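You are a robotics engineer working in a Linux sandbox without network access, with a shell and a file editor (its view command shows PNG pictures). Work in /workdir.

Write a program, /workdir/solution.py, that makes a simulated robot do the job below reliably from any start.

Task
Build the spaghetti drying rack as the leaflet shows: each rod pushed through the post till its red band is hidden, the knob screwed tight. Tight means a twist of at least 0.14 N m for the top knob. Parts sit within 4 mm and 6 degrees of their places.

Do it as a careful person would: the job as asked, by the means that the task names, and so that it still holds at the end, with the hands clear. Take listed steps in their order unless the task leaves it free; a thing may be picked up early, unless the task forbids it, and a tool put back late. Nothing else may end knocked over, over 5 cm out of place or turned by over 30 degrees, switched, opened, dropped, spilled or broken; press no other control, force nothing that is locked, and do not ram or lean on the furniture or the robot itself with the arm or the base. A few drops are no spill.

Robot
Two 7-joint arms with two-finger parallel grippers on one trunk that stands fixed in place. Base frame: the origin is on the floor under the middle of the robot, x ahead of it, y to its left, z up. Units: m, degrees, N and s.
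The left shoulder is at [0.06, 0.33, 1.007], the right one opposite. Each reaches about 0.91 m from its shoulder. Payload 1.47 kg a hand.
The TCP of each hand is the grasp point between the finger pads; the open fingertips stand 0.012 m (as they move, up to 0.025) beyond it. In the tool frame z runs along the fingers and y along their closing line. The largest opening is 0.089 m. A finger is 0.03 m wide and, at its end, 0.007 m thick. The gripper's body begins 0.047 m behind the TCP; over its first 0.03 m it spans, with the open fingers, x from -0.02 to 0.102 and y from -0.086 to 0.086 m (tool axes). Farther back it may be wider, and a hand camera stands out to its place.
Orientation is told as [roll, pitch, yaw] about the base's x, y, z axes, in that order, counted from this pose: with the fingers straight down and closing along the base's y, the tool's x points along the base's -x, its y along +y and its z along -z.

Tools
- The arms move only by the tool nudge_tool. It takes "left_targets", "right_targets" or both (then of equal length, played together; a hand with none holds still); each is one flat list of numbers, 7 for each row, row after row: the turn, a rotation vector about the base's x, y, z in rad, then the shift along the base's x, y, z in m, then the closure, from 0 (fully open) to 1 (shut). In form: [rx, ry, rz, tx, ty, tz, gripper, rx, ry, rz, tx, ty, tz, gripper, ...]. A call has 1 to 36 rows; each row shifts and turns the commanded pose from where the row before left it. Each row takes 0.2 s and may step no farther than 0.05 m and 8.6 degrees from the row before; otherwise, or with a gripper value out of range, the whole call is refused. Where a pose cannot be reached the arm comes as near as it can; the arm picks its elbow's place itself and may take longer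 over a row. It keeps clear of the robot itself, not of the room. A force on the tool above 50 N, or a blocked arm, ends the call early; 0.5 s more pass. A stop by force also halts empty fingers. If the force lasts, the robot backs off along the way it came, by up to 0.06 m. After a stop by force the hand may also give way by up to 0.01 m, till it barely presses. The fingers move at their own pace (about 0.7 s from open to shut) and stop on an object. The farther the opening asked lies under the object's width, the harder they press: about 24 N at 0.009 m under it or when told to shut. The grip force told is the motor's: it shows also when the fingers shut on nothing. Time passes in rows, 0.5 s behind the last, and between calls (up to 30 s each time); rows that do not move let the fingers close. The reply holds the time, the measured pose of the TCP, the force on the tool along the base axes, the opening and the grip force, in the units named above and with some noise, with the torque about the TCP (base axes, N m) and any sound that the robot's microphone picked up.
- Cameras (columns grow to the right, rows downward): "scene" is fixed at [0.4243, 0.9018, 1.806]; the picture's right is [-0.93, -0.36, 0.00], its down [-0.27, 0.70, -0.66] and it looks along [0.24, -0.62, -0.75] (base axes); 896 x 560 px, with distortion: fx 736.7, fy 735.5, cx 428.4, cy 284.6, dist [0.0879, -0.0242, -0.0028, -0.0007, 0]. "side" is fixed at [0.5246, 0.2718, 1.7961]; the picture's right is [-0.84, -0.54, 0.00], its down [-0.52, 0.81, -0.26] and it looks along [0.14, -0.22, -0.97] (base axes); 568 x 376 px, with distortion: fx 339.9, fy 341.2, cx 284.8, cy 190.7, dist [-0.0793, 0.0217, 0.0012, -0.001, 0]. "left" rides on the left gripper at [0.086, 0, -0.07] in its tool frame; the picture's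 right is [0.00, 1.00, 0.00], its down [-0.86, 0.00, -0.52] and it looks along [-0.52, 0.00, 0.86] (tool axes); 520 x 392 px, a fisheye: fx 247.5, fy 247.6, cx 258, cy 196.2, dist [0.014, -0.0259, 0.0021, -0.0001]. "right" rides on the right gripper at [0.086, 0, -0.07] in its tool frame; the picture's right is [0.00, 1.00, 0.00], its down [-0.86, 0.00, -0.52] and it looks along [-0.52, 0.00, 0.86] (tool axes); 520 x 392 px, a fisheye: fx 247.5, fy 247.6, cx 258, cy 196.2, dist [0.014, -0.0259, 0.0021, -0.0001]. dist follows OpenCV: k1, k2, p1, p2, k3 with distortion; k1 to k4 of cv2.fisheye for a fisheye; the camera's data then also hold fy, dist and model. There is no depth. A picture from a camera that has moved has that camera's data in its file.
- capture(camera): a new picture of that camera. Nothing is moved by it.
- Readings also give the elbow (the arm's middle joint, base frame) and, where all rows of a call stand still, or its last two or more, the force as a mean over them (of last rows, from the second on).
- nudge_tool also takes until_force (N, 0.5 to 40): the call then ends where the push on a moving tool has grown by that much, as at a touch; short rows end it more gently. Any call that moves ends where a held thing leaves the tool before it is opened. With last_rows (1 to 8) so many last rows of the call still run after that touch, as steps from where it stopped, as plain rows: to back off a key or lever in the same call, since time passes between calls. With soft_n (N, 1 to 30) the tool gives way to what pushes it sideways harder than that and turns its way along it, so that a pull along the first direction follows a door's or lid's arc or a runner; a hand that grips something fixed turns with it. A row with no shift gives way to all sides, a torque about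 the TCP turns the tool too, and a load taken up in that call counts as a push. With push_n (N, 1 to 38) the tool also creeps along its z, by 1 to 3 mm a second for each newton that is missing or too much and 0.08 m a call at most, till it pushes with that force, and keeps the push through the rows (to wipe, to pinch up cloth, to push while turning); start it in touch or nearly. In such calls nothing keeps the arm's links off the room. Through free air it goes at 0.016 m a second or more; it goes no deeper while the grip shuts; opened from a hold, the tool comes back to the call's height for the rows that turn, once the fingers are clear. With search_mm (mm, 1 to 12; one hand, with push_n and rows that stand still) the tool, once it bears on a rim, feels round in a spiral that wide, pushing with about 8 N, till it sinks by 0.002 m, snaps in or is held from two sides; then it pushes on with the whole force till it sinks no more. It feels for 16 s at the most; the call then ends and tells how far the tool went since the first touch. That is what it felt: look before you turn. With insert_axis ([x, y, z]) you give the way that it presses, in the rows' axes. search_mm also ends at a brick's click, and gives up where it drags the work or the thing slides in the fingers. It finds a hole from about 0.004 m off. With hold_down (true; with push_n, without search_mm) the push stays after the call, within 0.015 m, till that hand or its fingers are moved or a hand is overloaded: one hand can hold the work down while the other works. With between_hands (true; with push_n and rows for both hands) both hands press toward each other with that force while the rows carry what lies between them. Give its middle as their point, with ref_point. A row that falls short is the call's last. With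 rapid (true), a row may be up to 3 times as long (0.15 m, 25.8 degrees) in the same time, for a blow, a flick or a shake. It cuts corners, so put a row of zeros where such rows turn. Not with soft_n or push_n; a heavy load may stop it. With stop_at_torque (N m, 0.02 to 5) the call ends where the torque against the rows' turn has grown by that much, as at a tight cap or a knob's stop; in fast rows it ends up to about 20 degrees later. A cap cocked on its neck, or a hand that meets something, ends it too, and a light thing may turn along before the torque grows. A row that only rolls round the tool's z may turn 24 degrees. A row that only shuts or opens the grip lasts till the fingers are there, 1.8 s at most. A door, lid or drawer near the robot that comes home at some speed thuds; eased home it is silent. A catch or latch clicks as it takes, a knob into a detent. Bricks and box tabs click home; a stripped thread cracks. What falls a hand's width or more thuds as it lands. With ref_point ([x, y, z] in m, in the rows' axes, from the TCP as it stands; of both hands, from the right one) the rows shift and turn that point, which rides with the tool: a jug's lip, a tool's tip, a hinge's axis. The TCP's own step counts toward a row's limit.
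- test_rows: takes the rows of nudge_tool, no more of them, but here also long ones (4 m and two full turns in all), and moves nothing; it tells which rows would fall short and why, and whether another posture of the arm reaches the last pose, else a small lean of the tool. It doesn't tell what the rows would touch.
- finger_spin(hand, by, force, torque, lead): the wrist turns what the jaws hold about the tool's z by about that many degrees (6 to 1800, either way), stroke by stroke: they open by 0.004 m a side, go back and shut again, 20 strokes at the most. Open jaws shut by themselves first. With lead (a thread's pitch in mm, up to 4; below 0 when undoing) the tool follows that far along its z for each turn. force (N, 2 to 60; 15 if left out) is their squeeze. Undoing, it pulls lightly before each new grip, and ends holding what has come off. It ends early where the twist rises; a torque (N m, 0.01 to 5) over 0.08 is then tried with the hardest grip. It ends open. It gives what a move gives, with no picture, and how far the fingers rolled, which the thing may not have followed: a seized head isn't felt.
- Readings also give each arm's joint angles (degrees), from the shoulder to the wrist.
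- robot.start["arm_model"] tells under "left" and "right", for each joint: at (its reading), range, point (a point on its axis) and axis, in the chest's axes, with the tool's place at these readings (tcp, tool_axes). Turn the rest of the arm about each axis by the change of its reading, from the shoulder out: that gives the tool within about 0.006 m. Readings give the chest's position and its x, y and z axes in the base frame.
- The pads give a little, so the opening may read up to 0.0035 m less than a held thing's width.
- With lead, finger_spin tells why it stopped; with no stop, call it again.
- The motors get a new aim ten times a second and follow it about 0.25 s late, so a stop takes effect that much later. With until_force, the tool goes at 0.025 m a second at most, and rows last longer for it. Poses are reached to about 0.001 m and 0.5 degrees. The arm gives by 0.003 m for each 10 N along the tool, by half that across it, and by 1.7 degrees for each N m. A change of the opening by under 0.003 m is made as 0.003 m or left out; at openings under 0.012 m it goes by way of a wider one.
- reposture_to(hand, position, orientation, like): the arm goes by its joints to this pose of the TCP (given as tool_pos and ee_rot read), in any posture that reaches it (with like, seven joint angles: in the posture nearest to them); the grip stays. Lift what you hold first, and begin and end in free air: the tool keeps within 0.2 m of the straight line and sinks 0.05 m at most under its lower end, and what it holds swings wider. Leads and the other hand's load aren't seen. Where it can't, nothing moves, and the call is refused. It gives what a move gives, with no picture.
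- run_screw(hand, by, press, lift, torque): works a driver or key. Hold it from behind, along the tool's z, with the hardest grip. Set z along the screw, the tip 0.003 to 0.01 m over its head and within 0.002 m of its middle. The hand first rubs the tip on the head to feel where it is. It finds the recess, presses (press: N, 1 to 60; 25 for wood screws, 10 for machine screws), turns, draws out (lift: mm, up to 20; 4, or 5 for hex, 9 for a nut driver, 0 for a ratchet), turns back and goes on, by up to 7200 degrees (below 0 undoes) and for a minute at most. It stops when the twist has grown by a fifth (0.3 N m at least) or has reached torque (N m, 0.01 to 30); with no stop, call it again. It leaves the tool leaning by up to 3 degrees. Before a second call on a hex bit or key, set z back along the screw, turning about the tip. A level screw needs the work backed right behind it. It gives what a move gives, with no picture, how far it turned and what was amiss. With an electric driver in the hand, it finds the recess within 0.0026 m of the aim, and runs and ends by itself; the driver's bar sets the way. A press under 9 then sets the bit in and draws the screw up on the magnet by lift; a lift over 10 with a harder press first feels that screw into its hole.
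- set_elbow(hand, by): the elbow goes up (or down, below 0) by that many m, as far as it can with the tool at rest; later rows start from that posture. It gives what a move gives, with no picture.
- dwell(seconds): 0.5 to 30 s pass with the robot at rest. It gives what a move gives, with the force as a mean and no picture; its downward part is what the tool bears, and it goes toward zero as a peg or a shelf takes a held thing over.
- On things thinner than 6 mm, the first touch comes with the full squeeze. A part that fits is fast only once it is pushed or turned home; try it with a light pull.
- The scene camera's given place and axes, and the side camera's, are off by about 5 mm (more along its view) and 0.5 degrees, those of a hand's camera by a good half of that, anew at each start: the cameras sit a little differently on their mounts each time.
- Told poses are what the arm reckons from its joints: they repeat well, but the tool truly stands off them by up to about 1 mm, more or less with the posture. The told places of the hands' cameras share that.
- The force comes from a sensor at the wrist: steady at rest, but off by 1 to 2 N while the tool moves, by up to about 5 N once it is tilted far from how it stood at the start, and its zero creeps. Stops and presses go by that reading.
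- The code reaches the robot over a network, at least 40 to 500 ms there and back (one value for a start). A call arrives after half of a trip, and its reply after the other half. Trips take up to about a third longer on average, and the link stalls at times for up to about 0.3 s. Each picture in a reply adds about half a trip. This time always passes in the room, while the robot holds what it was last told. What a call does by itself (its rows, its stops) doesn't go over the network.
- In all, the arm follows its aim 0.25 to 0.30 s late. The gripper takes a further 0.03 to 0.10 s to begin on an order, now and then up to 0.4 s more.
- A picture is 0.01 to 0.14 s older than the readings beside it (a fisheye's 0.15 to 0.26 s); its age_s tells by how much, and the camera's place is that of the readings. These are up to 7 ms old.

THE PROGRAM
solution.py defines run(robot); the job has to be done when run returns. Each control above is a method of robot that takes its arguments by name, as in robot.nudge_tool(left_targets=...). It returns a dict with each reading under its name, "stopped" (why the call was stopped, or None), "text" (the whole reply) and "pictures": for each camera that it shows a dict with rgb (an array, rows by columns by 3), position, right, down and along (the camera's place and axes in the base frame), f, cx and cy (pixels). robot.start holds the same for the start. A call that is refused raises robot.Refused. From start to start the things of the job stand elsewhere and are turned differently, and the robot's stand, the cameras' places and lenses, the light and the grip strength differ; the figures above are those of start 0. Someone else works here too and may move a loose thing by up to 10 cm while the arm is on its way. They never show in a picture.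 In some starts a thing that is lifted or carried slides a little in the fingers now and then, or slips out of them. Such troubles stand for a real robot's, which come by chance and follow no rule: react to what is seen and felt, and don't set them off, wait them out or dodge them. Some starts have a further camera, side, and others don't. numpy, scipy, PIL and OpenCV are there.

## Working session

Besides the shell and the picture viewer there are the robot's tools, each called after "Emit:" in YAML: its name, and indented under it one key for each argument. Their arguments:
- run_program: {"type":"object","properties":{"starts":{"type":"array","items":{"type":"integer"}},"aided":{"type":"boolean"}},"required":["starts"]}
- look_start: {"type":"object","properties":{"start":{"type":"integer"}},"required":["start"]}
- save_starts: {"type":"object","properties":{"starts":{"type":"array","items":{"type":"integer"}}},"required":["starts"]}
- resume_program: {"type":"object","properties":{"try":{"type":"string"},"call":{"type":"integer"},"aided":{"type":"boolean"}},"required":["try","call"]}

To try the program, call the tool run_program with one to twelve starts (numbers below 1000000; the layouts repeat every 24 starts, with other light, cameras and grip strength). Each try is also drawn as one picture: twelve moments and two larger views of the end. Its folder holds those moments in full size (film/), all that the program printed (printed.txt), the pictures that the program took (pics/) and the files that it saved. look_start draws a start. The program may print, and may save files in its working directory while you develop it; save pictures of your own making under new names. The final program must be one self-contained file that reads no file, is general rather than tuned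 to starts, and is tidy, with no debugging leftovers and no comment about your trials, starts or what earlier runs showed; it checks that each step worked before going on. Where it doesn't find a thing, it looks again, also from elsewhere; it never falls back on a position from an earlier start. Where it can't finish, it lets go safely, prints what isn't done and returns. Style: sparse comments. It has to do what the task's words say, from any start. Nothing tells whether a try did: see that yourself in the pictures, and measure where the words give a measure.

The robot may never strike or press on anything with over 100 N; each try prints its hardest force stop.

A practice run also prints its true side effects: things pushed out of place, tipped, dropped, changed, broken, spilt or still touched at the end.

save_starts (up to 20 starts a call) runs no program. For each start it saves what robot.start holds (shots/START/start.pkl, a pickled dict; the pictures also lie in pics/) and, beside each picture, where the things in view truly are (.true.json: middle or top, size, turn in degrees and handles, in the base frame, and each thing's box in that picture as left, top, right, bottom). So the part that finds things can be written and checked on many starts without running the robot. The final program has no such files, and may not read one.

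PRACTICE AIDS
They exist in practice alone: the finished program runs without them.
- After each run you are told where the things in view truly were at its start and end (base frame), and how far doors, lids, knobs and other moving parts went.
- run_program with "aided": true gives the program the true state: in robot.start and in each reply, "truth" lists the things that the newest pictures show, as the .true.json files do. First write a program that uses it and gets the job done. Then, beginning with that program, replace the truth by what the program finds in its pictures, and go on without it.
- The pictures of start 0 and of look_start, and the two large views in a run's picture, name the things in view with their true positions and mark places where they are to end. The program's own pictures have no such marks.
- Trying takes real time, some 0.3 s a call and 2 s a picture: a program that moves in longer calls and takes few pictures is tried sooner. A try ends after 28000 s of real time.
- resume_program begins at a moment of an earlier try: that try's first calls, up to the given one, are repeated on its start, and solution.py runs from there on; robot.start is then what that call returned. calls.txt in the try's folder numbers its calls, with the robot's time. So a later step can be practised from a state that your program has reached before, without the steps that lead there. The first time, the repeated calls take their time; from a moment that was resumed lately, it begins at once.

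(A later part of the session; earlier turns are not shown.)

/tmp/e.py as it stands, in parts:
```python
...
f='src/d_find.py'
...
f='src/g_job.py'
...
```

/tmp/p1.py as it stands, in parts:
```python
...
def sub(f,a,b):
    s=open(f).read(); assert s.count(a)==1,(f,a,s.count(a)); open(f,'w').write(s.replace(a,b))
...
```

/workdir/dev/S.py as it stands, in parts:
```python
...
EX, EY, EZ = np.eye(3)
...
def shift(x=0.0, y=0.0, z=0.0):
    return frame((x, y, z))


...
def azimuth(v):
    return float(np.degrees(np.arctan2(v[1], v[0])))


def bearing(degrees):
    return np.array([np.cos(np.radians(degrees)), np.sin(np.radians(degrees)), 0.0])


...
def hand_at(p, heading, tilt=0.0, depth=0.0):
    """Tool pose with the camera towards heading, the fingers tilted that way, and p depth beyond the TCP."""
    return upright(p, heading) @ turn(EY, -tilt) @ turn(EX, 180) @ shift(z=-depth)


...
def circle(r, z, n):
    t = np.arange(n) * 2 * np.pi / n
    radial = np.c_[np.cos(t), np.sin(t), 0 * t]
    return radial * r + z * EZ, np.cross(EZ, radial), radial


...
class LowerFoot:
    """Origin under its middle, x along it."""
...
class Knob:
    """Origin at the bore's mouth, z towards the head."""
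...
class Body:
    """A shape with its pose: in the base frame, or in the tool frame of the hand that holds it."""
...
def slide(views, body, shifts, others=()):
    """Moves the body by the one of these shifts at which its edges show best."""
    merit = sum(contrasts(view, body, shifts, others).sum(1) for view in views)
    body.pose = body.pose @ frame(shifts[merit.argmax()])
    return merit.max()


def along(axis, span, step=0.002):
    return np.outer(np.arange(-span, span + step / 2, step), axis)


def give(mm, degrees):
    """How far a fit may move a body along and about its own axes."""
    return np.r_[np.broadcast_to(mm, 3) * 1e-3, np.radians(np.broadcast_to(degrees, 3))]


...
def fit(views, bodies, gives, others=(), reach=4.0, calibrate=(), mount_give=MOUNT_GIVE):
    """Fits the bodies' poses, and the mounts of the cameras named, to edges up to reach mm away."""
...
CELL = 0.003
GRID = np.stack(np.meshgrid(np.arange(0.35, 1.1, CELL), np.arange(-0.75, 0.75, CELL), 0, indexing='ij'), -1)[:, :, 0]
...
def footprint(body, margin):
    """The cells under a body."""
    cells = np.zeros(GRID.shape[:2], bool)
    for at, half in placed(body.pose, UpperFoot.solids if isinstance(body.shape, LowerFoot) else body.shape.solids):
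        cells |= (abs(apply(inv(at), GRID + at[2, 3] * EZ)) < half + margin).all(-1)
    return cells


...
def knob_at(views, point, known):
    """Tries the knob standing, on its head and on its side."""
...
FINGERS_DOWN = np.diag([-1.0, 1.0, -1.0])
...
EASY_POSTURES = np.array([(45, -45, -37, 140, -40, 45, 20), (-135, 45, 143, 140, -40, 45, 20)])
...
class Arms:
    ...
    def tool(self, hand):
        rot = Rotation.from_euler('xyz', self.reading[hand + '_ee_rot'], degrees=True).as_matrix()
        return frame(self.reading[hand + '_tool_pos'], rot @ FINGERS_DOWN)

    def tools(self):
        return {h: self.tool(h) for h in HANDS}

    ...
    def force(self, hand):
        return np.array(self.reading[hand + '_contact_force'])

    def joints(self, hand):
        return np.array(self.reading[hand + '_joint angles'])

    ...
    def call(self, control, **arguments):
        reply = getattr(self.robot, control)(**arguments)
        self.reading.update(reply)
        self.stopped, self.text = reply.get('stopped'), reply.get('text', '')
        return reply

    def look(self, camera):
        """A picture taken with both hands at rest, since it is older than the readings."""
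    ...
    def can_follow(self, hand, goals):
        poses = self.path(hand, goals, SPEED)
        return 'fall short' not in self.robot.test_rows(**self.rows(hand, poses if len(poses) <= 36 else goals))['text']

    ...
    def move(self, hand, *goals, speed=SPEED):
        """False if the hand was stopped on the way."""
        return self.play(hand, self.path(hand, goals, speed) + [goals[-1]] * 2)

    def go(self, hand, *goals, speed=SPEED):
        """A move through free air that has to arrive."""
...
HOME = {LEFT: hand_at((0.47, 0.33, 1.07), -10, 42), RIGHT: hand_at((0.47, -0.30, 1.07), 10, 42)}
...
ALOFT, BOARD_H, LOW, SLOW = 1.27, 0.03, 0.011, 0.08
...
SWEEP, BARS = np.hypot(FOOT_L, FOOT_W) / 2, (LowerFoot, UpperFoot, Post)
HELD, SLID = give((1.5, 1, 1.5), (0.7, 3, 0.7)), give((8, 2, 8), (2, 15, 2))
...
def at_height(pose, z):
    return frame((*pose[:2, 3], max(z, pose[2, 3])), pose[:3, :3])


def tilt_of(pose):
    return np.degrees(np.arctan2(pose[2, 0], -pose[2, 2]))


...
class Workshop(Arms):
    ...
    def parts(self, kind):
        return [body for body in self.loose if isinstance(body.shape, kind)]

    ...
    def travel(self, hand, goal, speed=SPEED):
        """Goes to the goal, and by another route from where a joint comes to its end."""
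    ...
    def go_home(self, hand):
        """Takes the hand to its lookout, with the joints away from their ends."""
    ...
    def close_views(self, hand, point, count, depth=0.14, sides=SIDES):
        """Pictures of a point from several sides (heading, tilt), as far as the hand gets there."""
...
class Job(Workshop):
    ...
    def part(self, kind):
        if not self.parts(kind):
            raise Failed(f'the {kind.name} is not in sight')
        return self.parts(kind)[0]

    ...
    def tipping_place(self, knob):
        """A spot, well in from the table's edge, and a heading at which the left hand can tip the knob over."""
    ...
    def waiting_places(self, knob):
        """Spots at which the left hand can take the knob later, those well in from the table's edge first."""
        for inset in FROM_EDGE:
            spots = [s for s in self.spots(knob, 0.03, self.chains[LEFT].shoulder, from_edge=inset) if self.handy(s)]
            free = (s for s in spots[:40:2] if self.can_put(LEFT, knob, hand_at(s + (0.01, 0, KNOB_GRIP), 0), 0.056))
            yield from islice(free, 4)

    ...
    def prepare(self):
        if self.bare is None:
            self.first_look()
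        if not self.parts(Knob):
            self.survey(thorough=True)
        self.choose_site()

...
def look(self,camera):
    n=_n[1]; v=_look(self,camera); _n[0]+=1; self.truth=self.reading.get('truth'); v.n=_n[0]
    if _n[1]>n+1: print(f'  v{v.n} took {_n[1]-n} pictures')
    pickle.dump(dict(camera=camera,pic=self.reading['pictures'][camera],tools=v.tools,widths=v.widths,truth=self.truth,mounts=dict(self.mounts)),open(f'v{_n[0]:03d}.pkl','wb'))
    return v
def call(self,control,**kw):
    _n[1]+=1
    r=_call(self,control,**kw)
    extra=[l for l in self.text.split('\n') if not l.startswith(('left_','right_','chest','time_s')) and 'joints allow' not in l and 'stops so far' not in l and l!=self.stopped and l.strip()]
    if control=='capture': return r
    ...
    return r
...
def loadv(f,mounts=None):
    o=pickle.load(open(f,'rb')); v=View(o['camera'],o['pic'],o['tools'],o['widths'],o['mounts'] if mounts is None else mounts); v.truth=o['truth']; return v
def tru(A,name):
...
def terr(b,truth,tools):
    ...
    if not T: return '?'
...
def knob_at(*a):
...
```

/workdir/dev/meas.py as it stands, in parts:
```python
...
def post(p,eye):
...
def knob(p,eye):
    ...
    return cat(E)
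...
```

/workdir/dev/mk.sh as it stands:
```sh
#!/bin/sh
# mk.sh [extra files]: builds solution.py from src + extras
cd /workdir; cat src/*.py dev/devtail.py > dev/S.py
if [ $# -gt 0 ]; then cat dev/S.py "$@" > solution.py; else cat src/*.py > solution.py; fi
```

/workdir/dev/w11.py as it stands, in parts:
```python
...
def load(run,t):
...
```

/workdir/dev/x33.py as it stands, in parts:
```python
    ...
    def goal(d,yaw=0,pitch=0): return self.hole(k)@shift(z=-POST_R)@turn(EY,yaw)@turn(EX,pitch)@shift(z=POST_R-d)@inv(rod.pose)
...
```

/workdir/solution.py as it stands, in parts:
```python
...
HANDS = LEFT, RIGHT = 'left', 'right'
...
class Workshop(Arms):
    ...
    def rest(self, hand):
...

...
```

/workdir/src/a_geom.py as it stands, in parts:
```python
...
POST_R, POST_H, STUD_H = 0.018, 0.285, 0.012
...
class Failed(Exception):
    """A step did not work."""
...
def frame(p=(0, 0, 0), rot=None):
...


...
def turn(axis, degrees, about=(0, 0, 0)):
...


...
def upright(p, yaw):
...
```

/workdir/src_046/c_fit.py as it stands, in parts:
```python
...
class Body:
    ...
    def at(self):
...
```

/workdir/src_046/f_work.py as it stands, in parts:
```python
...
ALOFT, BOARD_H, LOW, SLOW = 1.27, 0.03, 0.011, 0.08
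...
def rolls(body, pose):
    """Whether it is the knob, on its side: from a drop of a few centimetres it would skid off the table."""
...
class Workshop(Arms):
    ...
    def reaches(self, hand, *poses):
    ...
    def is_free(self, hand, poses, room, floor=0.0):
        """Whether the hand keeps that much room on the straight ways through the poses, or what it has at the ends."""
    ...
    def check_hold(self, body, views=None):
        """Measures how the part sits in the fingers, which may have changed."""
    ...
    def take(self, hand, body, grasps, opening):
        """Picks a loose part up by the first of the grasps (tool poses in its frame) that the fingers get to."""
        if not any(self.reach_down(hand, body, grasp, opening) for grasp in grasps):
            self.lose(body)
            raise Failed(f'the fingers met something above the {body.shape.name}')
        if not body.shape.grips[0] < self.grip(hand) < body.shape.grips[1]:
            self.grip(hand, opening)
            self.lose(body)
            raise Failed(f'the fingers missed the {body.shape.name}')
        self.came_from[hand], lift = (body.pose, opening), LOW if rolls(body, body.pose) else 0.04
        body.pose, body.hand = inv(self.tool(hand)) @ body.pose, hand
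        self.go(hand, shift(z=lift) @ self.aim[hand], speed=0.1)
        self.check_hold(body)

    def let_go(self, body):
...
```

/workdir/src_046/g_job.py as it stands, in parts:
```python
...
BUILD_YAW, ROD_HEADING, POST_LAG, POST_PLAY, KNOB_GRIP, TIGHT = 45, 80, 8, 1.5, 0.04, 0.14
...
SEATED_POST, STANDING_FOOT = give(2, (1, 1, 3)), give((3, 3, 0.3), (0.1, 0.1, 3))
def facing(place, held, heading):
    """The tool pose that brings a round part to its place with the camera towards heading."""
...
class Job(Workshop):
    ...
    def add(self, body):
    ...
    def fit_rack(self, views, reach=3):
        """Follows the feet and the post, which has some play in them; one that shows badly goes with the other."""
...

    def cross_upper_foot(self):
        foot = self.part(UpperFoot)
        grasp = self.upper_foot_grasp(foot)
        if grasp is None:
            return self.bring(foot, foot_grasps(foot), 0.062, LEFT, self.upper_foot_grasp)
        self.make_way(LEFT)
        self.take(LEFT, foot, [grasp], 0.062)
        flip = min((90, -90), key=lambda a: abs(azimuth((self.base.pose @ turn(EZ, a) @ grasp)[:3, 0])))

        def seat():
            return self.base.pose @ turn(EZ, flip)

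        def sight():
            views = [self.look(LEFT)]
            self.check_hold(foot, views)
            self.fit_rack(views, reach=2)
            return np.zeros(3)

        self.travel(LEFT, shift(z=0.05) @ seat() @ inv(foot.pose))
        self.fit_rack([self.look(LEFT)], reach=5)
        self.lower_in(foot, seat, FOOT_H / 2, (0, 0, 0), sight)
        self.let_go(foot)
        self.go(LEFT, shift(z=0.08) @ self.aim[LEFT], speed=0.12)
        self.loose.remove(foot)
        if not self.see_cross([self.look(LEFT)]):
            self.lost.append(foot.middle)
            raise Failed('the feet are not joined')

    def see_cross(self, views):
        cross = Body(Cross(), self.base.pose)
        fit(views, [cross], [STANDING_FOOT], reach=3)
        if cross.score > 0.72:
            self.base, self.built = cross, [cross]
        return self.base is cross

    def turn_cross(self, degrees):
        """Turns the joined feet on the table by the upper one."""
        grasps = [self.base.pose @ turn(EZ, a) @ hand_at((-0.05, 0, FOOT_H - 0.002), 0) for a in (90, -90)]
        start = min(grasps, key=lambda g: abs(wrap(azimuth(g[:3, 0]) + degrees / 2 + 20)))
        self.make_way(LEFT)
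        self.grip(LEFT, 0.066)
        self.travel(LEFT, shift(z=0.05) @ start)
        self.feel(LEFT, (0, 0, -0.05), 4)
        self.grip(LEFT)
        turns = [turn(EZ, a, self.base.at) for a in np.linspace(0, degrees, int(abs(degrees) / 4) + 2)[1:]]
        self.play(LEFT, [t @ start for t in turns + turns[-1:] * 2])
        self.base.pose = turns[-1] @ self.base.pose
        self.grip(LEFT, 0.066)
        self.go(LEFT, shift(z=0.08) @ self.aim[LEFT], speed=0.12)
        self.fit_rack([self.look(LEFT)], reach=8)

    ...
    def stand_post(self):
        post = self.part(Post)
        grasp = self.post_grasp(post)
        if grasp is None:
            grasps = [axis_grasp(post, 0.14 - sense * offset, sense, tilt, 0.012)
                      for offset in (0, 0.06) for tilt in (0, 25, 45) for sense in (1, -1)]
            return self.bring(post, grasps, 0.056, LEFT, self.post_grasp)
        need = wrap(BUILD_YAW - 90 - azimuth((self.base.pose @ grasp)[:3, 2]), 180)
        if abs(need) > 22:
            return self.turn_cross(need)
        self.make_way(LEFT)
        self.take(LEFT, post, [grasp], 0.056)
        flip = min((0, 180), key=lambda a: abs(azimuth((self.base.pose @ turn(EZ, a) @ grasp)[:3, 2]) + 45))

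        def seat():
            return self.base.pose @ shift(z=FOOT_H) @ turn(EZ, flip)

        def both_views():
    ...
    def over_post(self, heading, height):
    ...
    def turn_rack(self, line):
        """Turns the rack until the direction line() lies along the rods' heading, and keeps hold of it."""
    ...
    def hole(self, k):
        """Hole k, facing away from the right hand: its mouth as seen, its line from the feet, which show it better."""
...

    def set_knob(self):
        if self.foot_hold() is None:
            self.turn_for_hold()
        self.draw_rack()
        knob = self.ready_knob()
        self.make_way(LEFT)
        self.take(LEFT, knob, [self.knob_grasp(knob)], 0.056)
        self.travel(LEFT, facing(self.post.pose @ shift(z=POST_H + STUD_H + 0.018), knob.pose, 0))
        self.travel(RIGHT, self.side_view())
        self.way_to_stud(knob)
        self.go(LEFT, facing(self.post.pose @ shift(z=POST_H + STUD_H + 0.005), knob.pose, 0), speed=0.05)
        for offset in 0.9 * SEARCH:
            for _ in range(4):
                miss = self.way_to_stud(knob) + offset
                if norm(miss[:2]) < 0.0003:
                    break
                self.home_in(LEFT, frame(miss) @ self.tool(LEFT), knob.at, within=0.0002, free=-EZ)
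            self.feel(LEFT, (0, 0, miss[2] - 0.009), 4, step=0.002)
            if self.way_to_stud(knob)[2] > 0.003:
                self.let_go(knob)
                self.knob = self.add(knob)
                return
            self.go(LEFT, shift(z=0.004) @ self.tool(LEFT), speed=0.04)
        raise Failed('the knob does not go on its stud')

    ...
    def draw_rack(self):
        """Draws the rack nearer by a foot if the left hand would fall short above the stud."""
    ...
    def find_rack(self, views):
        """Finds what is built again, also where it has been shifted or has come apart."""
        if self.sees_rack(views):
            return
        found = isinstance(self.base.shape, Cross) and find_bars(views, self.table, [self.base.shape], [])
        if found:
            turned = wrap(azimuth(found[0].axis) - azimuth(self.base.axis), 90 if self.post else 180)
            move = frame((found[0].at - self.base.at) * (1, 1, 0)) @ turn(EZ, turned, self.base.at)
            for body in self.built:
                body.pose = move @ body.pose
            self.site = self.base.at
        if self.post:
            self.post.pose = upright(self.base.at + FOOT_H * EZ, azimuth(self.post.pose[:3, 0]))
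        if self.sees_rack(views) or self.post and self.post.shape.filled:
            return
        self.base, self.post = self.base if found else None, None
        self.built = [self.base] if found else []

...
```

```bash
cd /workdir; cat > dev/post.py <<'E'
def _run(robot):
    J=Job(robot); J.prepare()
    foot=J.part(LowerFoot); P=hand_at(foot.at+0.075*EZ-0.045*bearing(azimuth(foot.axis) if abs(azimuth(foot.axis))<90 else azimuth(-foot.axis)),-20,0)
    def meas(tag):
        J.travel(LEFT,P); v=J.look(LEFT); b=Body(LowerFoot(),foot.pose)
        for r in(8,5,3,2): fit([v],[b],[give((5,5,5),(.3,.3,3))],[],reach=r)
        t=tru(J,'lower foot')[0]['centre']
        print('M',tag,J.joints(LEFT).astype(int).tolist(),'err',np.round((b.middle-t)*1e3,1),round(b.score,2),'F',J.force(LEFT))
    meas('first')
    for by in(0.1,0.1,-0.1,-0.1,-0.1,-0.1,0.2):
        J.call('set_elbow',hand=LEFT,by=by); meas(f'elbow {by}')
    for i in range(4):
        J.go_home(LEFT); J.close_views(LEFT,J.part(UpperFoot).middle*(1,1,0)+J.table*EZ,2,depth=.2); J.go_home(LEFT); meas('tour')
    for like in EASY_POSTURES:
        J.go_home(LEFT); J.move(LEFT,at_height(HOME[LEFT],ALOFT)); g=at_height(HOME[LEFT],ALOFT)
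        a=Rotation.from_matrix(g[:3,:3]@FINGERS_DOWN).as_euler('xyz',degrees=True)
        try: J.call('reposture_to',hand=LEFT,position=g[:3,3].tolist(),orientation=a.tolist(),like=like.tolist())
        except robot.Refused as e: print('refused')
        J.aim[LEFT]=J.tool(LEFT); J.travel(LEFT,HOME[LEFT]); meas('reposed')
E
sh dev/mk.sh dev/post.py
```

```text
(no output)
```

Emit:
run_program:
  starts: [266]
  aided: true

```text
start 266: the program ran to its end; ended at 221 s after 129 calls; force stops 0; side effects: none; picture: runs/051_start266/film.png
truly, at the start (base frame, m): lower foot middle [0.719, 0.102, 0.754], turned -101.0 degrees; upper foot middle [0.722, 0.329, 0.762], turned 1.0 degrees; rack post middle [0.689, 0.425, 0.766], turned -89.0 degrees; drying rod middle [0.721, -0.115, 0.766], turned -18.0 degrees; drying rod middle [0.712, -0.143, 0.766], turned -18.0 degrees; drying rod middle [0.704, -0.17, 0.766], turned -18.0 degrees; drying rod middle [0.695, -0.198, 0.766], turned -18.0 degrees; drying rod middle [0.686, -0.227, 0.766], turned -18.0 degrees; drying rod middle [0.677, -0.253, 0.766], turned -18.0 degrees; drying rod middle [0.668, -0.281, 0.766], turned -18.0 degrees; drying rod middle [0.659, -0.31, 0.766], turned -18.0 degrees; drying rod middle [0.651, -0.336, 0.766], turned -18.0 degrees; top knob middle [0.547, 0.326, 0.766], turned -179.0 degrees; rod board middle [0.686, -0.226, 0.753], turned -108.0 degrees
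truly, at the end (base frame, m): lower foot middle [0.719, 0.102, 0.754], turned -101.0 degrees; upper foot middle [0.722, 0.329, 0.762], turned 1.0 degrees; rack post middle [0.689, 0.425, 0.766], turned -89.0 degrees; drying rod middle [0.721, -0.115, 0.766], turned -18.0 degrees; drying rod middle [0.712, -0.143, 0.766], turned -18.0 degrees; drying rod middle [0.704, -0.17, 0.766], turned -18.0 degrees; drying rod middle [0.695, -0.198, 0.766], turned -18.0 degrees; drying rod middle [0.686, -0.227, 0.766], turned -18.0 degrees; drying rod middle [0.677, -0.253, 0.766], turned -18.0 degrees; drying rod middle [0.668, -0.281, 0.766], turned -18.0 degrees; drying rod middle [0.659, -0.31, 0.766], turned -18.0 degrees; drying rod middle [0.651, -0.336, 0.766], turned -18.0 degrees; top knob middle [0.547, 0.326, 0.766], turned -179.0 degrees; rod board middle [0.686, -0.226, 0.753], turned -108.0 degrees; post board middle [0.689, 0.373, 0.751], turned -89.0 degrees; rack leaflet middle [1.052, 0.14, 0.873], turned -89.0 degrees
M reposed [-140, -66, 140, 48, 37, 75, -10] err [ 0.5  2.7 -3.3] 0.97 F [-0.5 -0.2  0.6]
```

```bash
cd /workdir; grep -a "^M\|refused\|Error\|Failed" runs/051*/log.txt | cut -c1-160
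```

```text
M first [21, 60, 3, 48, -3, 70, 4] err [ 1.3  0.3 -0.1] 0.96 F [-0.6 -0.3  0.1]
M elbow 0.1 [21, 60, 3, 48, -3, 70, 4] err [ 1.2  0.3 -0.1] 0.97 F [-0.6 -0.2  0.4]
M elbow 0.1 [21, 60, 3, 48, -3, 70, 4] err [ 1.2  0.3 -0.1] 0.97 F [-0.5  0.   0. ]
M elbow -0.1 [0, 93, 112, 44, -108, 103, 21] err [3.3 0.1 3. ] 0.97 F [-0.4 -0.4  0. ]
M elbow -0.1 [15, 107, 164, 48, -162, 118, 9] err [4.  2.1 3. ] 0.97 F [-0.5 -0.2  0.1]
M elbow -0.1 [15, 107, 164, 48, -162, 118, 9] err [4.  2.1 3.1] 0.97 F [-0.4 -0.1 -0.1]
M elbow -0.1 [15, 107, 164, 48, -162, 118, 9] err [4.  2.1 3.1] 0.97 F [-0.5 -0.2  0. ]
M elbow 0.2 [1, 73, 61, 45, -57, 82, 20] err [ 2.  -0.7  1.7] 0.97 F [-0.3 -0.2  0. ]
M tour [5, 67, 44, 47, -42, 77, 16] err [ 1.8 -0.5  1.4] 0.97 F [-0.5 -0.1  0.1]
M tour [5, 66, 42, 47, -39, 76, 16] err [ 1.8 -0.6  1.1] 0.97 F [-0.2 -0.2 -0.1]
M tour [5, 66, 42, 48, -39, 75, 16] err [ 1.8 -0.8  1.2] 0.97 F [-0.7  0.   0. ]
M tour [4, 67, 45, 48, -42, 76, 17] err [ 1.7 -0.6  1.4] 0.97 F [-0.6 -0.6  0.5]
M reposed [31, 61, -18, 49, 17, 71, -3] err [ 1.2  0.9 -0.4] 0.97 F [-0.9 -0.1  0.1]
M reposed [-140, -66, 140, 48, 37, 75, -10] err [ 0.5  2.7 -3.3] 0.97 F [-0.5 -0.2  0.6]
```

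```bash
cd /workdir/dev; cat w11.py; cat > w32.py <<'E'
exec(open('w11.py').read().split("if __name__")[0])
import glob
ims=[]
for run in ('048_start272','043_start216','044_start223','043_start210','044_start222','043_start207','045_start236','044_start235'):
    ts=sorted(int(f.split('/s')[-1][:-4]) for f in glob.glob(f'../runs/{run}/s[0-9]*.pkl'))
    J=load(run,ts[0]); knob=J.parts(Knob)[0]
    im=np.dstack([J.bare*60,J.bare*140,J.bare*60]).astype(np.uint8)
    for b in J.loose: im[footprint(b,0)]=(60,160,220) if b is not knob else (0,0,255)
    px=lambda p:tuple(np.round((np.array(p)[:2]-GRID[0,0,:2])/CELL).astype(int)[::-1].tolist())
    cv2.circle(im,px(J.site),int(SWEEP/CELL),(255,255,255),1)
    tp=J.tipping_place(knob); w=list(J.waiting_places(knob))[:2]
    for s,h in tp: cv2.circle(im,px(s),4,(255,0,255),-1); cv2.line(im,px(s),px(s+.1*bearing(h)),(255,0,255))
    for s in w: cv2.circle(im,px(s),3,(0,255,255),-1)
    print(run,J.table_edge,[(np.round(s,3),h) for s,h in tp],np.round(w[:1],3))
    ims.append(im[::-1,::-1])
cv2.imwrite('v/a.png',np.vstack([np.hstack(ims[i:i+2]) for i in range(0,8,2)]))
E
python3 w32.py
```

```text
from S import *
import S
class Rob:
    Refused=KeyError
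def load(run,t):
    r=Rob(); st=f'../runs/{run}/s{t}.pkl'; r.start=dict(pickle.load(open(st,'rb'))['start']); return restore(r,st)
if __name__=='__main__':
    J=load('038_start201',1042)
    vs=[loadv(f'../runs/038_start201/v{n}.pkl') for n in (131,135,141,144)]
    cv2.imwrite('v/a.png',np.hstack([draw(v,[J.base,J.post],None,sc=1) for v in vs[:4]]))
    print(desc(J.base.pose),desc(J.post.pose))
    J0=load('038_start201',933); print(desc(J0.base.pose),desc(J0.post.pose))
    for v in vs:
        best=[]
        for dx,dy,a in product((-.012,0,.012),(-.012,0,.012),(-8,0,8)):
            b=Body(J.base.shape,shift(dx,dy)@J.base.pose@turn(EZ,a)); fit([v],[b],[STANDING_FOOT*3],[J.post],reach=8); best.append((round(b.score,2),desc(b.pose)))
        print(v.camera,max(best))
048_start272 0.5270000000000001 [(array([0.638, 0.528, 0.74 ]), -40)] [[0.674 0.456 0.74 ]]
043_start216 0.4880000000000001 [(array([0.62 , 0.582, 0.74 ]), -40)] [[0.62 0.51 0.74]]
044_start223 0.4850000000000001 [(array([0.62 , 0.582, 0.739]), -40)] [[0.62  0.51  0.739]]
043_start210 0.4850000000000001 [(array([0.62 , 0.582, 0.741]), -40)] [[0.62  0.51  0.741]]
044_start222 0.4820000000000001 [(array([0.638, 0.528, 0.738]), -40)] [[0.62  0.456 0.738]]
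043_start207 0.4880000000000001 [(array([0.62 , 0.618, 0.741]), -40)] [[0.62  0.546 0.741]]
045_start236 0.4880000000000001 [(array([0.62 , 0.582, 0.74 ]), -40)] [[0.62 0.51 0.74]]
044_start235 0.5300000000000001 [(array([0.638, 0.582, 0.739]), -40)] [[0.674 0.51  0.739]]
```

View /workdir/dev/v/a.png

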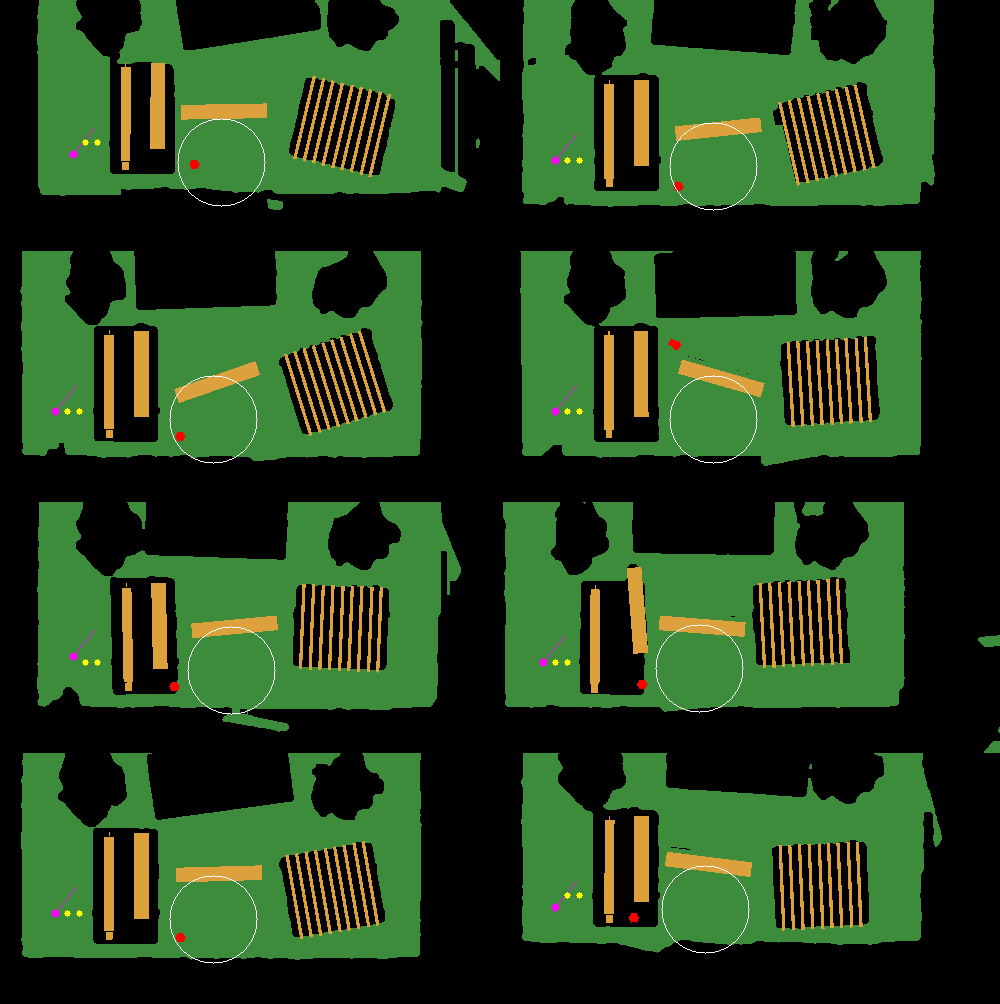

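```bash
cd /workdir/dev; cat > w33.py <<'E'
exec(open('w11.py').read().split("if __name__")[0])
for run,n in (('048_start272',20),('044_start224',27),('044_start233',20),('045_start234',20),('038_start212',29),('038_start209',20)):
    v0=loadv(f'../runs/{run}/v{n-1:03d}.pkl'); v=loadv(f'../runs/{run}/v{n:03d}.pkl')
    k0=knob_at([loadv(f'../runs/{run}/v{n-2:03d}.pkl'),v0],np.array([t for t in v0.truth if t['name']=='top knob'][0]['centre']),[])
    T=v.tools[v.camera]; b=Body(Knob(),inv(shift(z=-LOW)@T)@k0.pose,v.camera); s=Body(Knob(),b.pose,b.hand); p=b.pose
    e0=terr(b,v.truth,v.tools)
    fit([v],[b],[HELD],[],reach=3); fit([v],[s],[SLID],[],reach=12); slide([v],s,along(EZ,.01),[]); fit([v],[s],[SLID],[])
    print(run,round(tilt_of(T)),e0,'held',round(b.score,2),terr(b,v.truth,v.tools),'slid',round(s.score,2),terr(s,v.truth,v.tools))
E
python3 w33.py; cd ..; sed -n 416,515p src/g_job.py
```

```text
  knob_at 0.85 mid [0.638 0.528 0.758] axis [ 0.77 -0.63 -0.  ]
048_start272 -26 [1, 0, 2] held 0.41 [1, 0, 1] slid 0.61 [-7, 6, -4]
  knob_at 0.85 mid [0.638 0.53  0.758] axis [ 0.77 -0.64  0.01]
044_start224 -25 [-2, 2, 1] held 0.45 [-3, 0, 1] slid 0.46 [-4, 0, 1]
  knob_at 0.87 mid [0.622 0.586 0.757] axis [ 0.76 -0.65  0.01]
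044_start233 -26 [1, 0, 0] held 0.45 [1, -1, 0] slid 0.67 [-8, 8, -7]
  knob_at 0.84 mid [0.628 0.589 0.758] axis [ 0.74 -0.67 -0.01]
045_start234 -28 [1, 1, 1] held 0.33 [1, 1, 1] slid 0.54 [-5, 6, -4]
    def hole(self, k):
        """Hole k, facing away from the right hand: its mouth as seen, its line from the feet, which show it better."""
        pose = self.post.pose @ hole_frame(k)
        pose = pose if pose[:3, 2] @ bearing(ROD_HEADING) > 0 else pose @ turn(EY, 180)
        return pose @ turn(EY, self.lead - self.seen_lead(), -POST_R * EZ)

    def steady_post(self):
        """Brings the left hand back to where it held the post, since it gives way when the other one is stopped."""
        held, self.aim[LEFT] = self.aim[LEFT], self.tool(LEFT)
        if norm((held - self.aim[LEFT])[:3, 3]) > 0.003:
            self.move(LEFT, held, speed=0.03)
        self.aim[LEFT] = held

    def rod_grasps(self, rod):
        """Grasps from behind by which the right hand can take a loose rod and push it into the next hole."""
        if rod.axis @ bearing(20) < 0:
            rod.pose = rod.pose @ turn(EY, 180)
        hole, under = self.hole(self.post.shape.filled), np.clip(rod.at[2] - self.table - 0.0025, 0.003, 0.008)
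        for offset, tilt in ROD_GRASPS:
            grasp = axis_grasp(rod, -offset, 1, tilt, corner_depth(tilt, under))
            if (self.can_take(RIGHT, rod, grasp, 0.02) and self.reaches(RIGHT, hole @ grasp)
                    and self.clearance(RIGHT, hole @ grasp, 0.02) > 0.002):
                yield grasp

    def rod_grasp(self, rod):
        return next(self.rod_grasps(rod), None)

    def push_rod(self):
        k, rods = self.post.shape.filled, self.parts(Rod)
        if not rods:
            raise Failed('no loose rod is in sight')
        self.turn_rack(lambda: self.hole(k)[:3, 2])
        for rod in sorted(rods, key=lambda rod: -rod.at[1]):
            if self.rod_grasp(rod) is not None:
                self.take(RIGHT, rod, self.rod_grasps(rod), 0.02)
                self.steady_post()
                return self.thread_rod(rod)
        self.free_rod(sorted(rods, key=lambda rod: 0.05 * rod.at[0] - rod.at[2]))

    def free_rod(self, rods):
        """Lays one of the rods out anew, since none can be taken from behind."""
        for rod in rods:
            grasps = [axis_grasp(rod, offset, sense, tilt, corner_depth(tilt, 0.0035))
                      for offset, tilt, sense in product(ALONG_ROD, (0, 30, 50), (1, -1))]
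            if any(self.can_take(hand, rod, grasp, 0.019) for grasp in grasps for hand in HANDS):
                return self.bring(rod, grasps, 0.019, RIGHT, self.rod_grasp)
        if len(rods) == 1 or not self.shove(rods):
            self.draw_near(rods[0])
        raise Failed('the fingers had no room at the rods')

    def shove(self, rods):
        """Pushes a rod on lengthwise with the shut fingers, which frees an end of the one beside it."""
        def room(rod, grasp):
            poses = [frame(way * rod.axis) @ rod.pose @ grasp for way in (0, 0.018, 0.036)]
            return min(self.clearance(RIGHT, pose, 0.001, [rod]) for pose in poses) * self.reaches(RIGHT, *poses)

        ways = [(rod, axis_grasp(rod, -ROD_L / 2 - 0.022, 1, 0, tip_reach(0) - 0.001) @ shift(y=side))
                for rod in rods for side in (0, 0.005, -0.005)]
        rod, grasp = max(ways, key=lambda way: min(room(*way), 0.006))
        if room(rod, grasp) < 0.001:
            return False
        self.make_way(RIGHT)
        if self.reach_down(RIGHT, rod, grasp, 0.0):
            self.feel(RIGHT, 0.036 * rod.axis, 4)
            self.go(RIGHT, frame(0.04 * EZ - 0.005 * rod.axis) @ self.aim[RIGHT], speed=0.08)
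        self.lose(rod)
        return True

    def sight_rod(self, rod, reach):
        view = self.look(RIGHT)
        self.check_hold(rod, [view])
        self.fit_rack([view], reach)

    def raise_rod(self, onward):
        """Lifts the rod with the wrist bent down, since an arm whose wrist has flipped falls short of the top holes."""
        side = np.clip(self.aim[RIGHT][1, 3], -0.31, -0.15)
        ups = [hand_at((x, side, self.table + 0.33), 0, tilt) for x, tilt in ((0.58, 45), (0.58, 35), (0.52, 35))]
        for up in ups:
            if (self.clearance(RIGHT, up) > 0.015 and self.is_free(RIGHT, [self.aim[RIGHT], up], 0.006)
                    and self.can_follow(RIGHT, [up] + (onward if up is not ups[-1] else []))):
                return self.go(RIGHT, up)

    def present_rod(self, short_by):
        """Takes the held rod to its hole, in a posture from which the arm can push it home."""
        k, before = self.post.shape.filled, ROD_L / 2 + POST_R + 0.03
        if k >= RODS - 3:
            self.raise_rod([short_by(before), short_by(0)])
        try:
            self.travel(RIGHT, short_by(before))
            if self.can_follow(RIGHT, [short_by(0.005)]):
                return
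        except Failed:
            if self.stopped:
                raise
        self.rest(LEFT)
        self.go_home(RIGHT)
        self.turn_rack(lambda: self.hole(k)[:3, 2])
        self.travel(RIGHT, short_by(before))

    def thread_rod(self, rod):Traceback (most recent call last):
  File "/workdir/dev/w33.py", line 4, in <module>
    k0=knob_at([loadv(f'../runs/{run}/v{n-2:03d}.pkl'),v0],np.array([t for t in v0.truth if t['name']=='top knob'][0]['centre']),[])
                                                                                ^^^^^^^^
TypeError: 'NoneType' object is not iterable
```

```bash
cd /workdir; cp -r src src_047; cat /tmp/p1.py; cat > /tmp/e1.py <<'E'
exec(open('/tmp/p1.py').read())
F,G='src/f_work.py','src/g_job.py'
sub(F,"""        self.came_from[hand], lift = (body.pose, opening), LOW if rolls(body, body.pose) else 0.04
        body.pose, body.hand = inv(self.tool(hand)) @ body.pose, hand
        self.go(hand, shift(z=lift) @ self.aim[hand], speed=0.1)
        self.check_hold(body)
""","""        self.came_from[hand], low = (body.pose, opening), rolls(body, body.pose)
        body.pose, body.hand = inv(self.tool(hand)) @ body.pose, hand
        self.go(hand, shift(z=LOW if low else 0.04) @ self.aim[hand], speed=0.1)
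        if not low:
            self.check_hold(body)
""")
sub(G,"""    def cross_upper_foot(self):
        foot = self.part(UpperFoot)
""","""    def astray(self):
        return norm((self.base.at - self.site)[:2]) > 0.02

    def cross_upper_foot(self):
        if self.astray():
            self.loose, self.built, self.base = self.loose + [self.base], [], None
            return
        foot, lower = self.part(UpperFoot), Body(self.base.shape, self.base.pose)
""")
sub(G,"""        def seat():
            return self.base.pose @ turn(EZ, flip)

        def sight():
            views = [self.look(LEFT)]
            self.check_hold(foot, views)
            self.fit_rack(views, reach=2)
            return np.zeros(3)

        self.travel(LEFT, shift(z=0.05) @ seat() @ inv(foot.pose))
        self.fit_rack([self.look(LEFT)], reach=5)
        self.lower_in""","""        def seat():
            return lower.pose @ turn(EZ, flip)

        def sight():
            \"\"\"Also measures the lower foot's height, since the arm's reckoning shifts with its posture.\"\"\"
            views = [self.look(LEFT)]
            self.check_hold(foot, views)
            for reach in (6, 2):
                fit(views, [lower], [give(3, (0.1, 0.1, 3))], [foot], reach)
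            if lower.score < 0.4:
                raise Failed('the lower foot is not where it was')
            self.base.pose = upright((*lower.at[:2], self.table), azimuth(lower.axis))
            return np.zeros(3)

        self.travel(LEFT, shift(z=0.05) @ seat() @ inv(foot.pose))
        sight()
        self.lower_in""")
sub(G,'''"""Turns the joined feet on the table by the upper one."""''','''"""Turns the joined feet on the table by the upper one, and slides them to their site."""''')
sub(G,"""        turns = [turn(EZ, a, self.base.at) for a in np.linspace(0, degrees, int(abs(degrees) / 4) + 2)[1:]]
""","""        way = (self.site - self.base.at) * (1, 1, 0)
        shares = np.linspace(0, 1, int(max(abs(degrees) / 4, norm(way) / 0.006)) + 2)[1:]
        turns = [frame(s * way) @ turn(EZ, s * degrees, self.base.at) for s in shares]
""")
sub(G,"if abs(need) > 22:\n","if abs(need) > 22 or self.astray():\n")
sub(G,"""            self.site = self.base.at
""","""            self.site = self.base.at if self.post else self.site
""")
sub(G,"""        self.turn_rack(lambda: self.hole(k)[:3, 2])
        for rod in sorted(rods""","""        if not self.reaches(LEFT, self.over_post(ROD_HEADING, 0.04)):
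            self.draw_rack()
        self.turn_rack(lambda: self.hole(k)[:3, 2])
        for rod in sorted(rods""")
sub(G,"""        self.travel(LEFT, facing(self.post.pose @ shift(z=POST_H + STUD_H + 0.018), knob.pose, 0))
""","""        self.raise_knob(facing(self.post.pose @ shift(z=POST_H + STUD_H + 0.018), knob.pose, 0))
""")
sub(G,"""    def set_knob(self):
""",'''    def raise_knob(self, goal):
        """Takes the held knob up to the goal well in from the table's edge, over which it could bounce."""
        start = self.aim[LEFT]
        for inset in (0.18, 0.16, 0.14, 0.12):
            low = shift(x=max(self.table_edge + inset - start[0, 3], 0)) @ start
            route = [low, at_height(low, goal[2, 3]), goal]
            if self.is_free(LEFT, [start] + route, 0.012) and self.can_follow(LEFT, route):
                return self.go(LEFT, *route, speed=SLOW)
        self.travel(LEFT, goal, SLOW)

    def set_knob(self):
''')
E
python3 /tmp/e1.py; grep -n "def upright" -A4 src/a_geom.py; grep -n "def fit(" -A32 src/c_fit.py
```

```text
import re
def sub(f,a,b):
    s=open(f).read(); assert s.count(a)==1,(f,a,s.count(a)); open(f,'w').write(s.replace(a,b))
def between(f,a,b,new):
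    s=open(f).read(); i=s.index(a); j=s.index(b,i); open(f,'w').write(s[:i]+new+s[j:])
83:def upright(p, yaw):
84-    return frame(p) @ turn(EZ, yaw)
85-
86-
87-def lying(p, yaw):
168:def fit(views, bodies, gives, others=(), reach=4.0, calibrate=(), mount_give=MOUNT_GIVE):
169-    """Fits the bodies' poses, and the mounts of the cameras named, to edges up to reach mm away."""
170-    sigma = np.concatenate(list(gives) + [mount_give] * len(calibrate))
171-    scene, mounts = list(bodies) + [b for b in others if b not in bodies], views[0].mounts
172-    state = np.concatenate([np.zeros(6 * len(bodies))] + [mounts[c] for c in calibrate])
173-    for reach in (reach, 0.7 * reach, 0.45 * reach, min(0.25 * reach, 1.5), 0.6):
174-        found = []
175-        for i, body in enumerate(bodies):
176-            for view in views:
177-                *numbers, own, camera = measure(view, body, scene, reach)
178-                rows = np.zeros((len(own), len(sigma) // 6, 6))
179-                rows[:, i] = own
180-                if view.camera in calibrate:
181-                    rows[:, len(bodies) + calibrate.index(view.camera)] = camera
182-                found.append((*numbers, np.full(len(own), i), rows.reshape(len(own), len(sigma))))
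183-        error, ranges, strength, worth, owner, slopes = map(np.concatenate, zip(*found))
184-        change = np.zeros(len(sigma))
185-        for scale in (1.0, 0.7, 0.5, 0.35, 0.35):
186-            w = strength * worth / (1 + ((error - slopes @ change) / (scale * ranges)) ** 2) ** 2
187-            information = slopes.T @ (w[:, None] * slopes) + np.diag(sigma ** -2.0)
188-            change = np.linalg.solve(information, slopes.T @ (w * error) - state / sigma ** 2)
189-        state = state + change
190-        for body, step in zip(bodies, change.reshape(-1, 6)):
191-            body.pose = body.pose @ body.pivot() @ twist(step) @ inv(body.pivot())
192-        mounts.update(zip(calibrate, state.reshape(-1, 6)[len(bodies):]))
193-    good = worth * np.sqrt(strength) * np.exp(-0.5 * ((error - slopes @ change) / (0.6 * ranges)) ** 2)
194-    for i, body in enumerate(bodies):
195-        body.score = float(good[owner == i].sum() / max(worth[owner == i].sum(), 20))
196-
197-
198-def reconcile(views, bodies, gives):
199-    """Shifts the last view sideways until all agree on the bodies, since an arm stands a little off its told pose."""
200-    drift = {views[-1].camera: np.zeros(6)}
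```

```bash
cd /workdir; cat > /tmp/e2.py <<'E'
exec(open('/tmp/p1.py').read())
G='src/g_job.py'
sub(G,"""            \"\"\"Also measures the lower foot's height, since the arm's reckoning shifts with its posture.\"\"\"
            views = [self.look(LEFT)]
            self.check_hold(foot, views)
            for reach in (6, 2):
                fit(views, [lower], [give(3, (0.1, 0.1, 3))], [foot], reach)
            if lower.score < 0.4:
                raise Failed('the lower foot is not where it was')
            self.base.pose = upright((*lower.at[:2], self.table), azimuth(lower.axis))
            return np.zeros(3)
""","""            views = [self.look(LEFT)]
            self.check_hold(foot, views)
            standing = self.fit_feet(views, lower, [foot])
            if lower.score < 0.4:
                raise Failed('the lower foot is not where it was')
            self.base.pose = standing
            return np.zeros(3)
""")
sub(G,"""    def astray(self):
""",'''    def fit_feet(self, views, feet, others=()):
        """Fits their height too, as an arm's reckoning shifts with its posture; gives their pose on the table."""
        for reach in (6, 2):
            fit(views, [feet], [give(3, (0.1, 0.1, 3))], others, reach)
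        return upright((*feet.at[:2], self.table), azimuth(feet.axis))

    def astray(self):
''')
sub(G,"""        fit(views, [cross], [STANDING_FOOT], reach=3)
        if cross.score""","""        cross.pose = self.fit_feet(views, cross)
        if cross.score""")
E
python3 /tmp/e2.py; awk 'length>120' src/*.py
cat > dev/flip.py <<'E'
_ns3=Job.next_step; _done=set()
def ns3(self):
    name,step=_ns3(self)
    seed=int(abs(self.robot.start['right_tool_pos'][0]*1e4))
    if name in('the upper foot','the post','rod 1','rod 6','the knob') and name not in _done:
        _done.add(name)
        for hand in HANDS if name!='the upper foot' else (LEFT,):
            self.rest(hand)
        for hand in HANDS if name!='the upper foot' else (LEFT,):
            g=at_height(HOME[hand],ALOFT); self.move(hand,g)
            a=Rotation.from_matrix(g[:3,:3]@FINGERS_DOWN).as_euler('xyz',degrees=True)
            like=max(EASY_POSTURES,key=lambda j:norm(j-self.joints(hand))); j0=self.joints(hand)
            try: self.call('reposture_to',hand=hand,position=g[:3,3].tolist(),orientation=a.tolist(),like=like.tolist())
            except self.robot.Refused: print('  flip refused')
            self.aim[hand]=self.tool(hand); self.travel(hand,HOME[hand]); print('  FLIP',hand,j0.astype(int).tolist(),self.joints(hand).astype(int).tolist())
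        if name=='the upper foot' and seed%3==0 or name=='the post' and seed%3==1:
            self.site=self.site+(0.0,0.024,0); print('  SITE moved')
        if name=='the post' and seed%3==0: self.site=self.site-(0,0.024,0); print('  SITE back')
    return name,step
Job.next_step=ns3
E
sh dev/mk.sh dev/flip.py; python3 -c "import ast;ast.parse(open('solution.py').read())"
```

```text
(no output)
```

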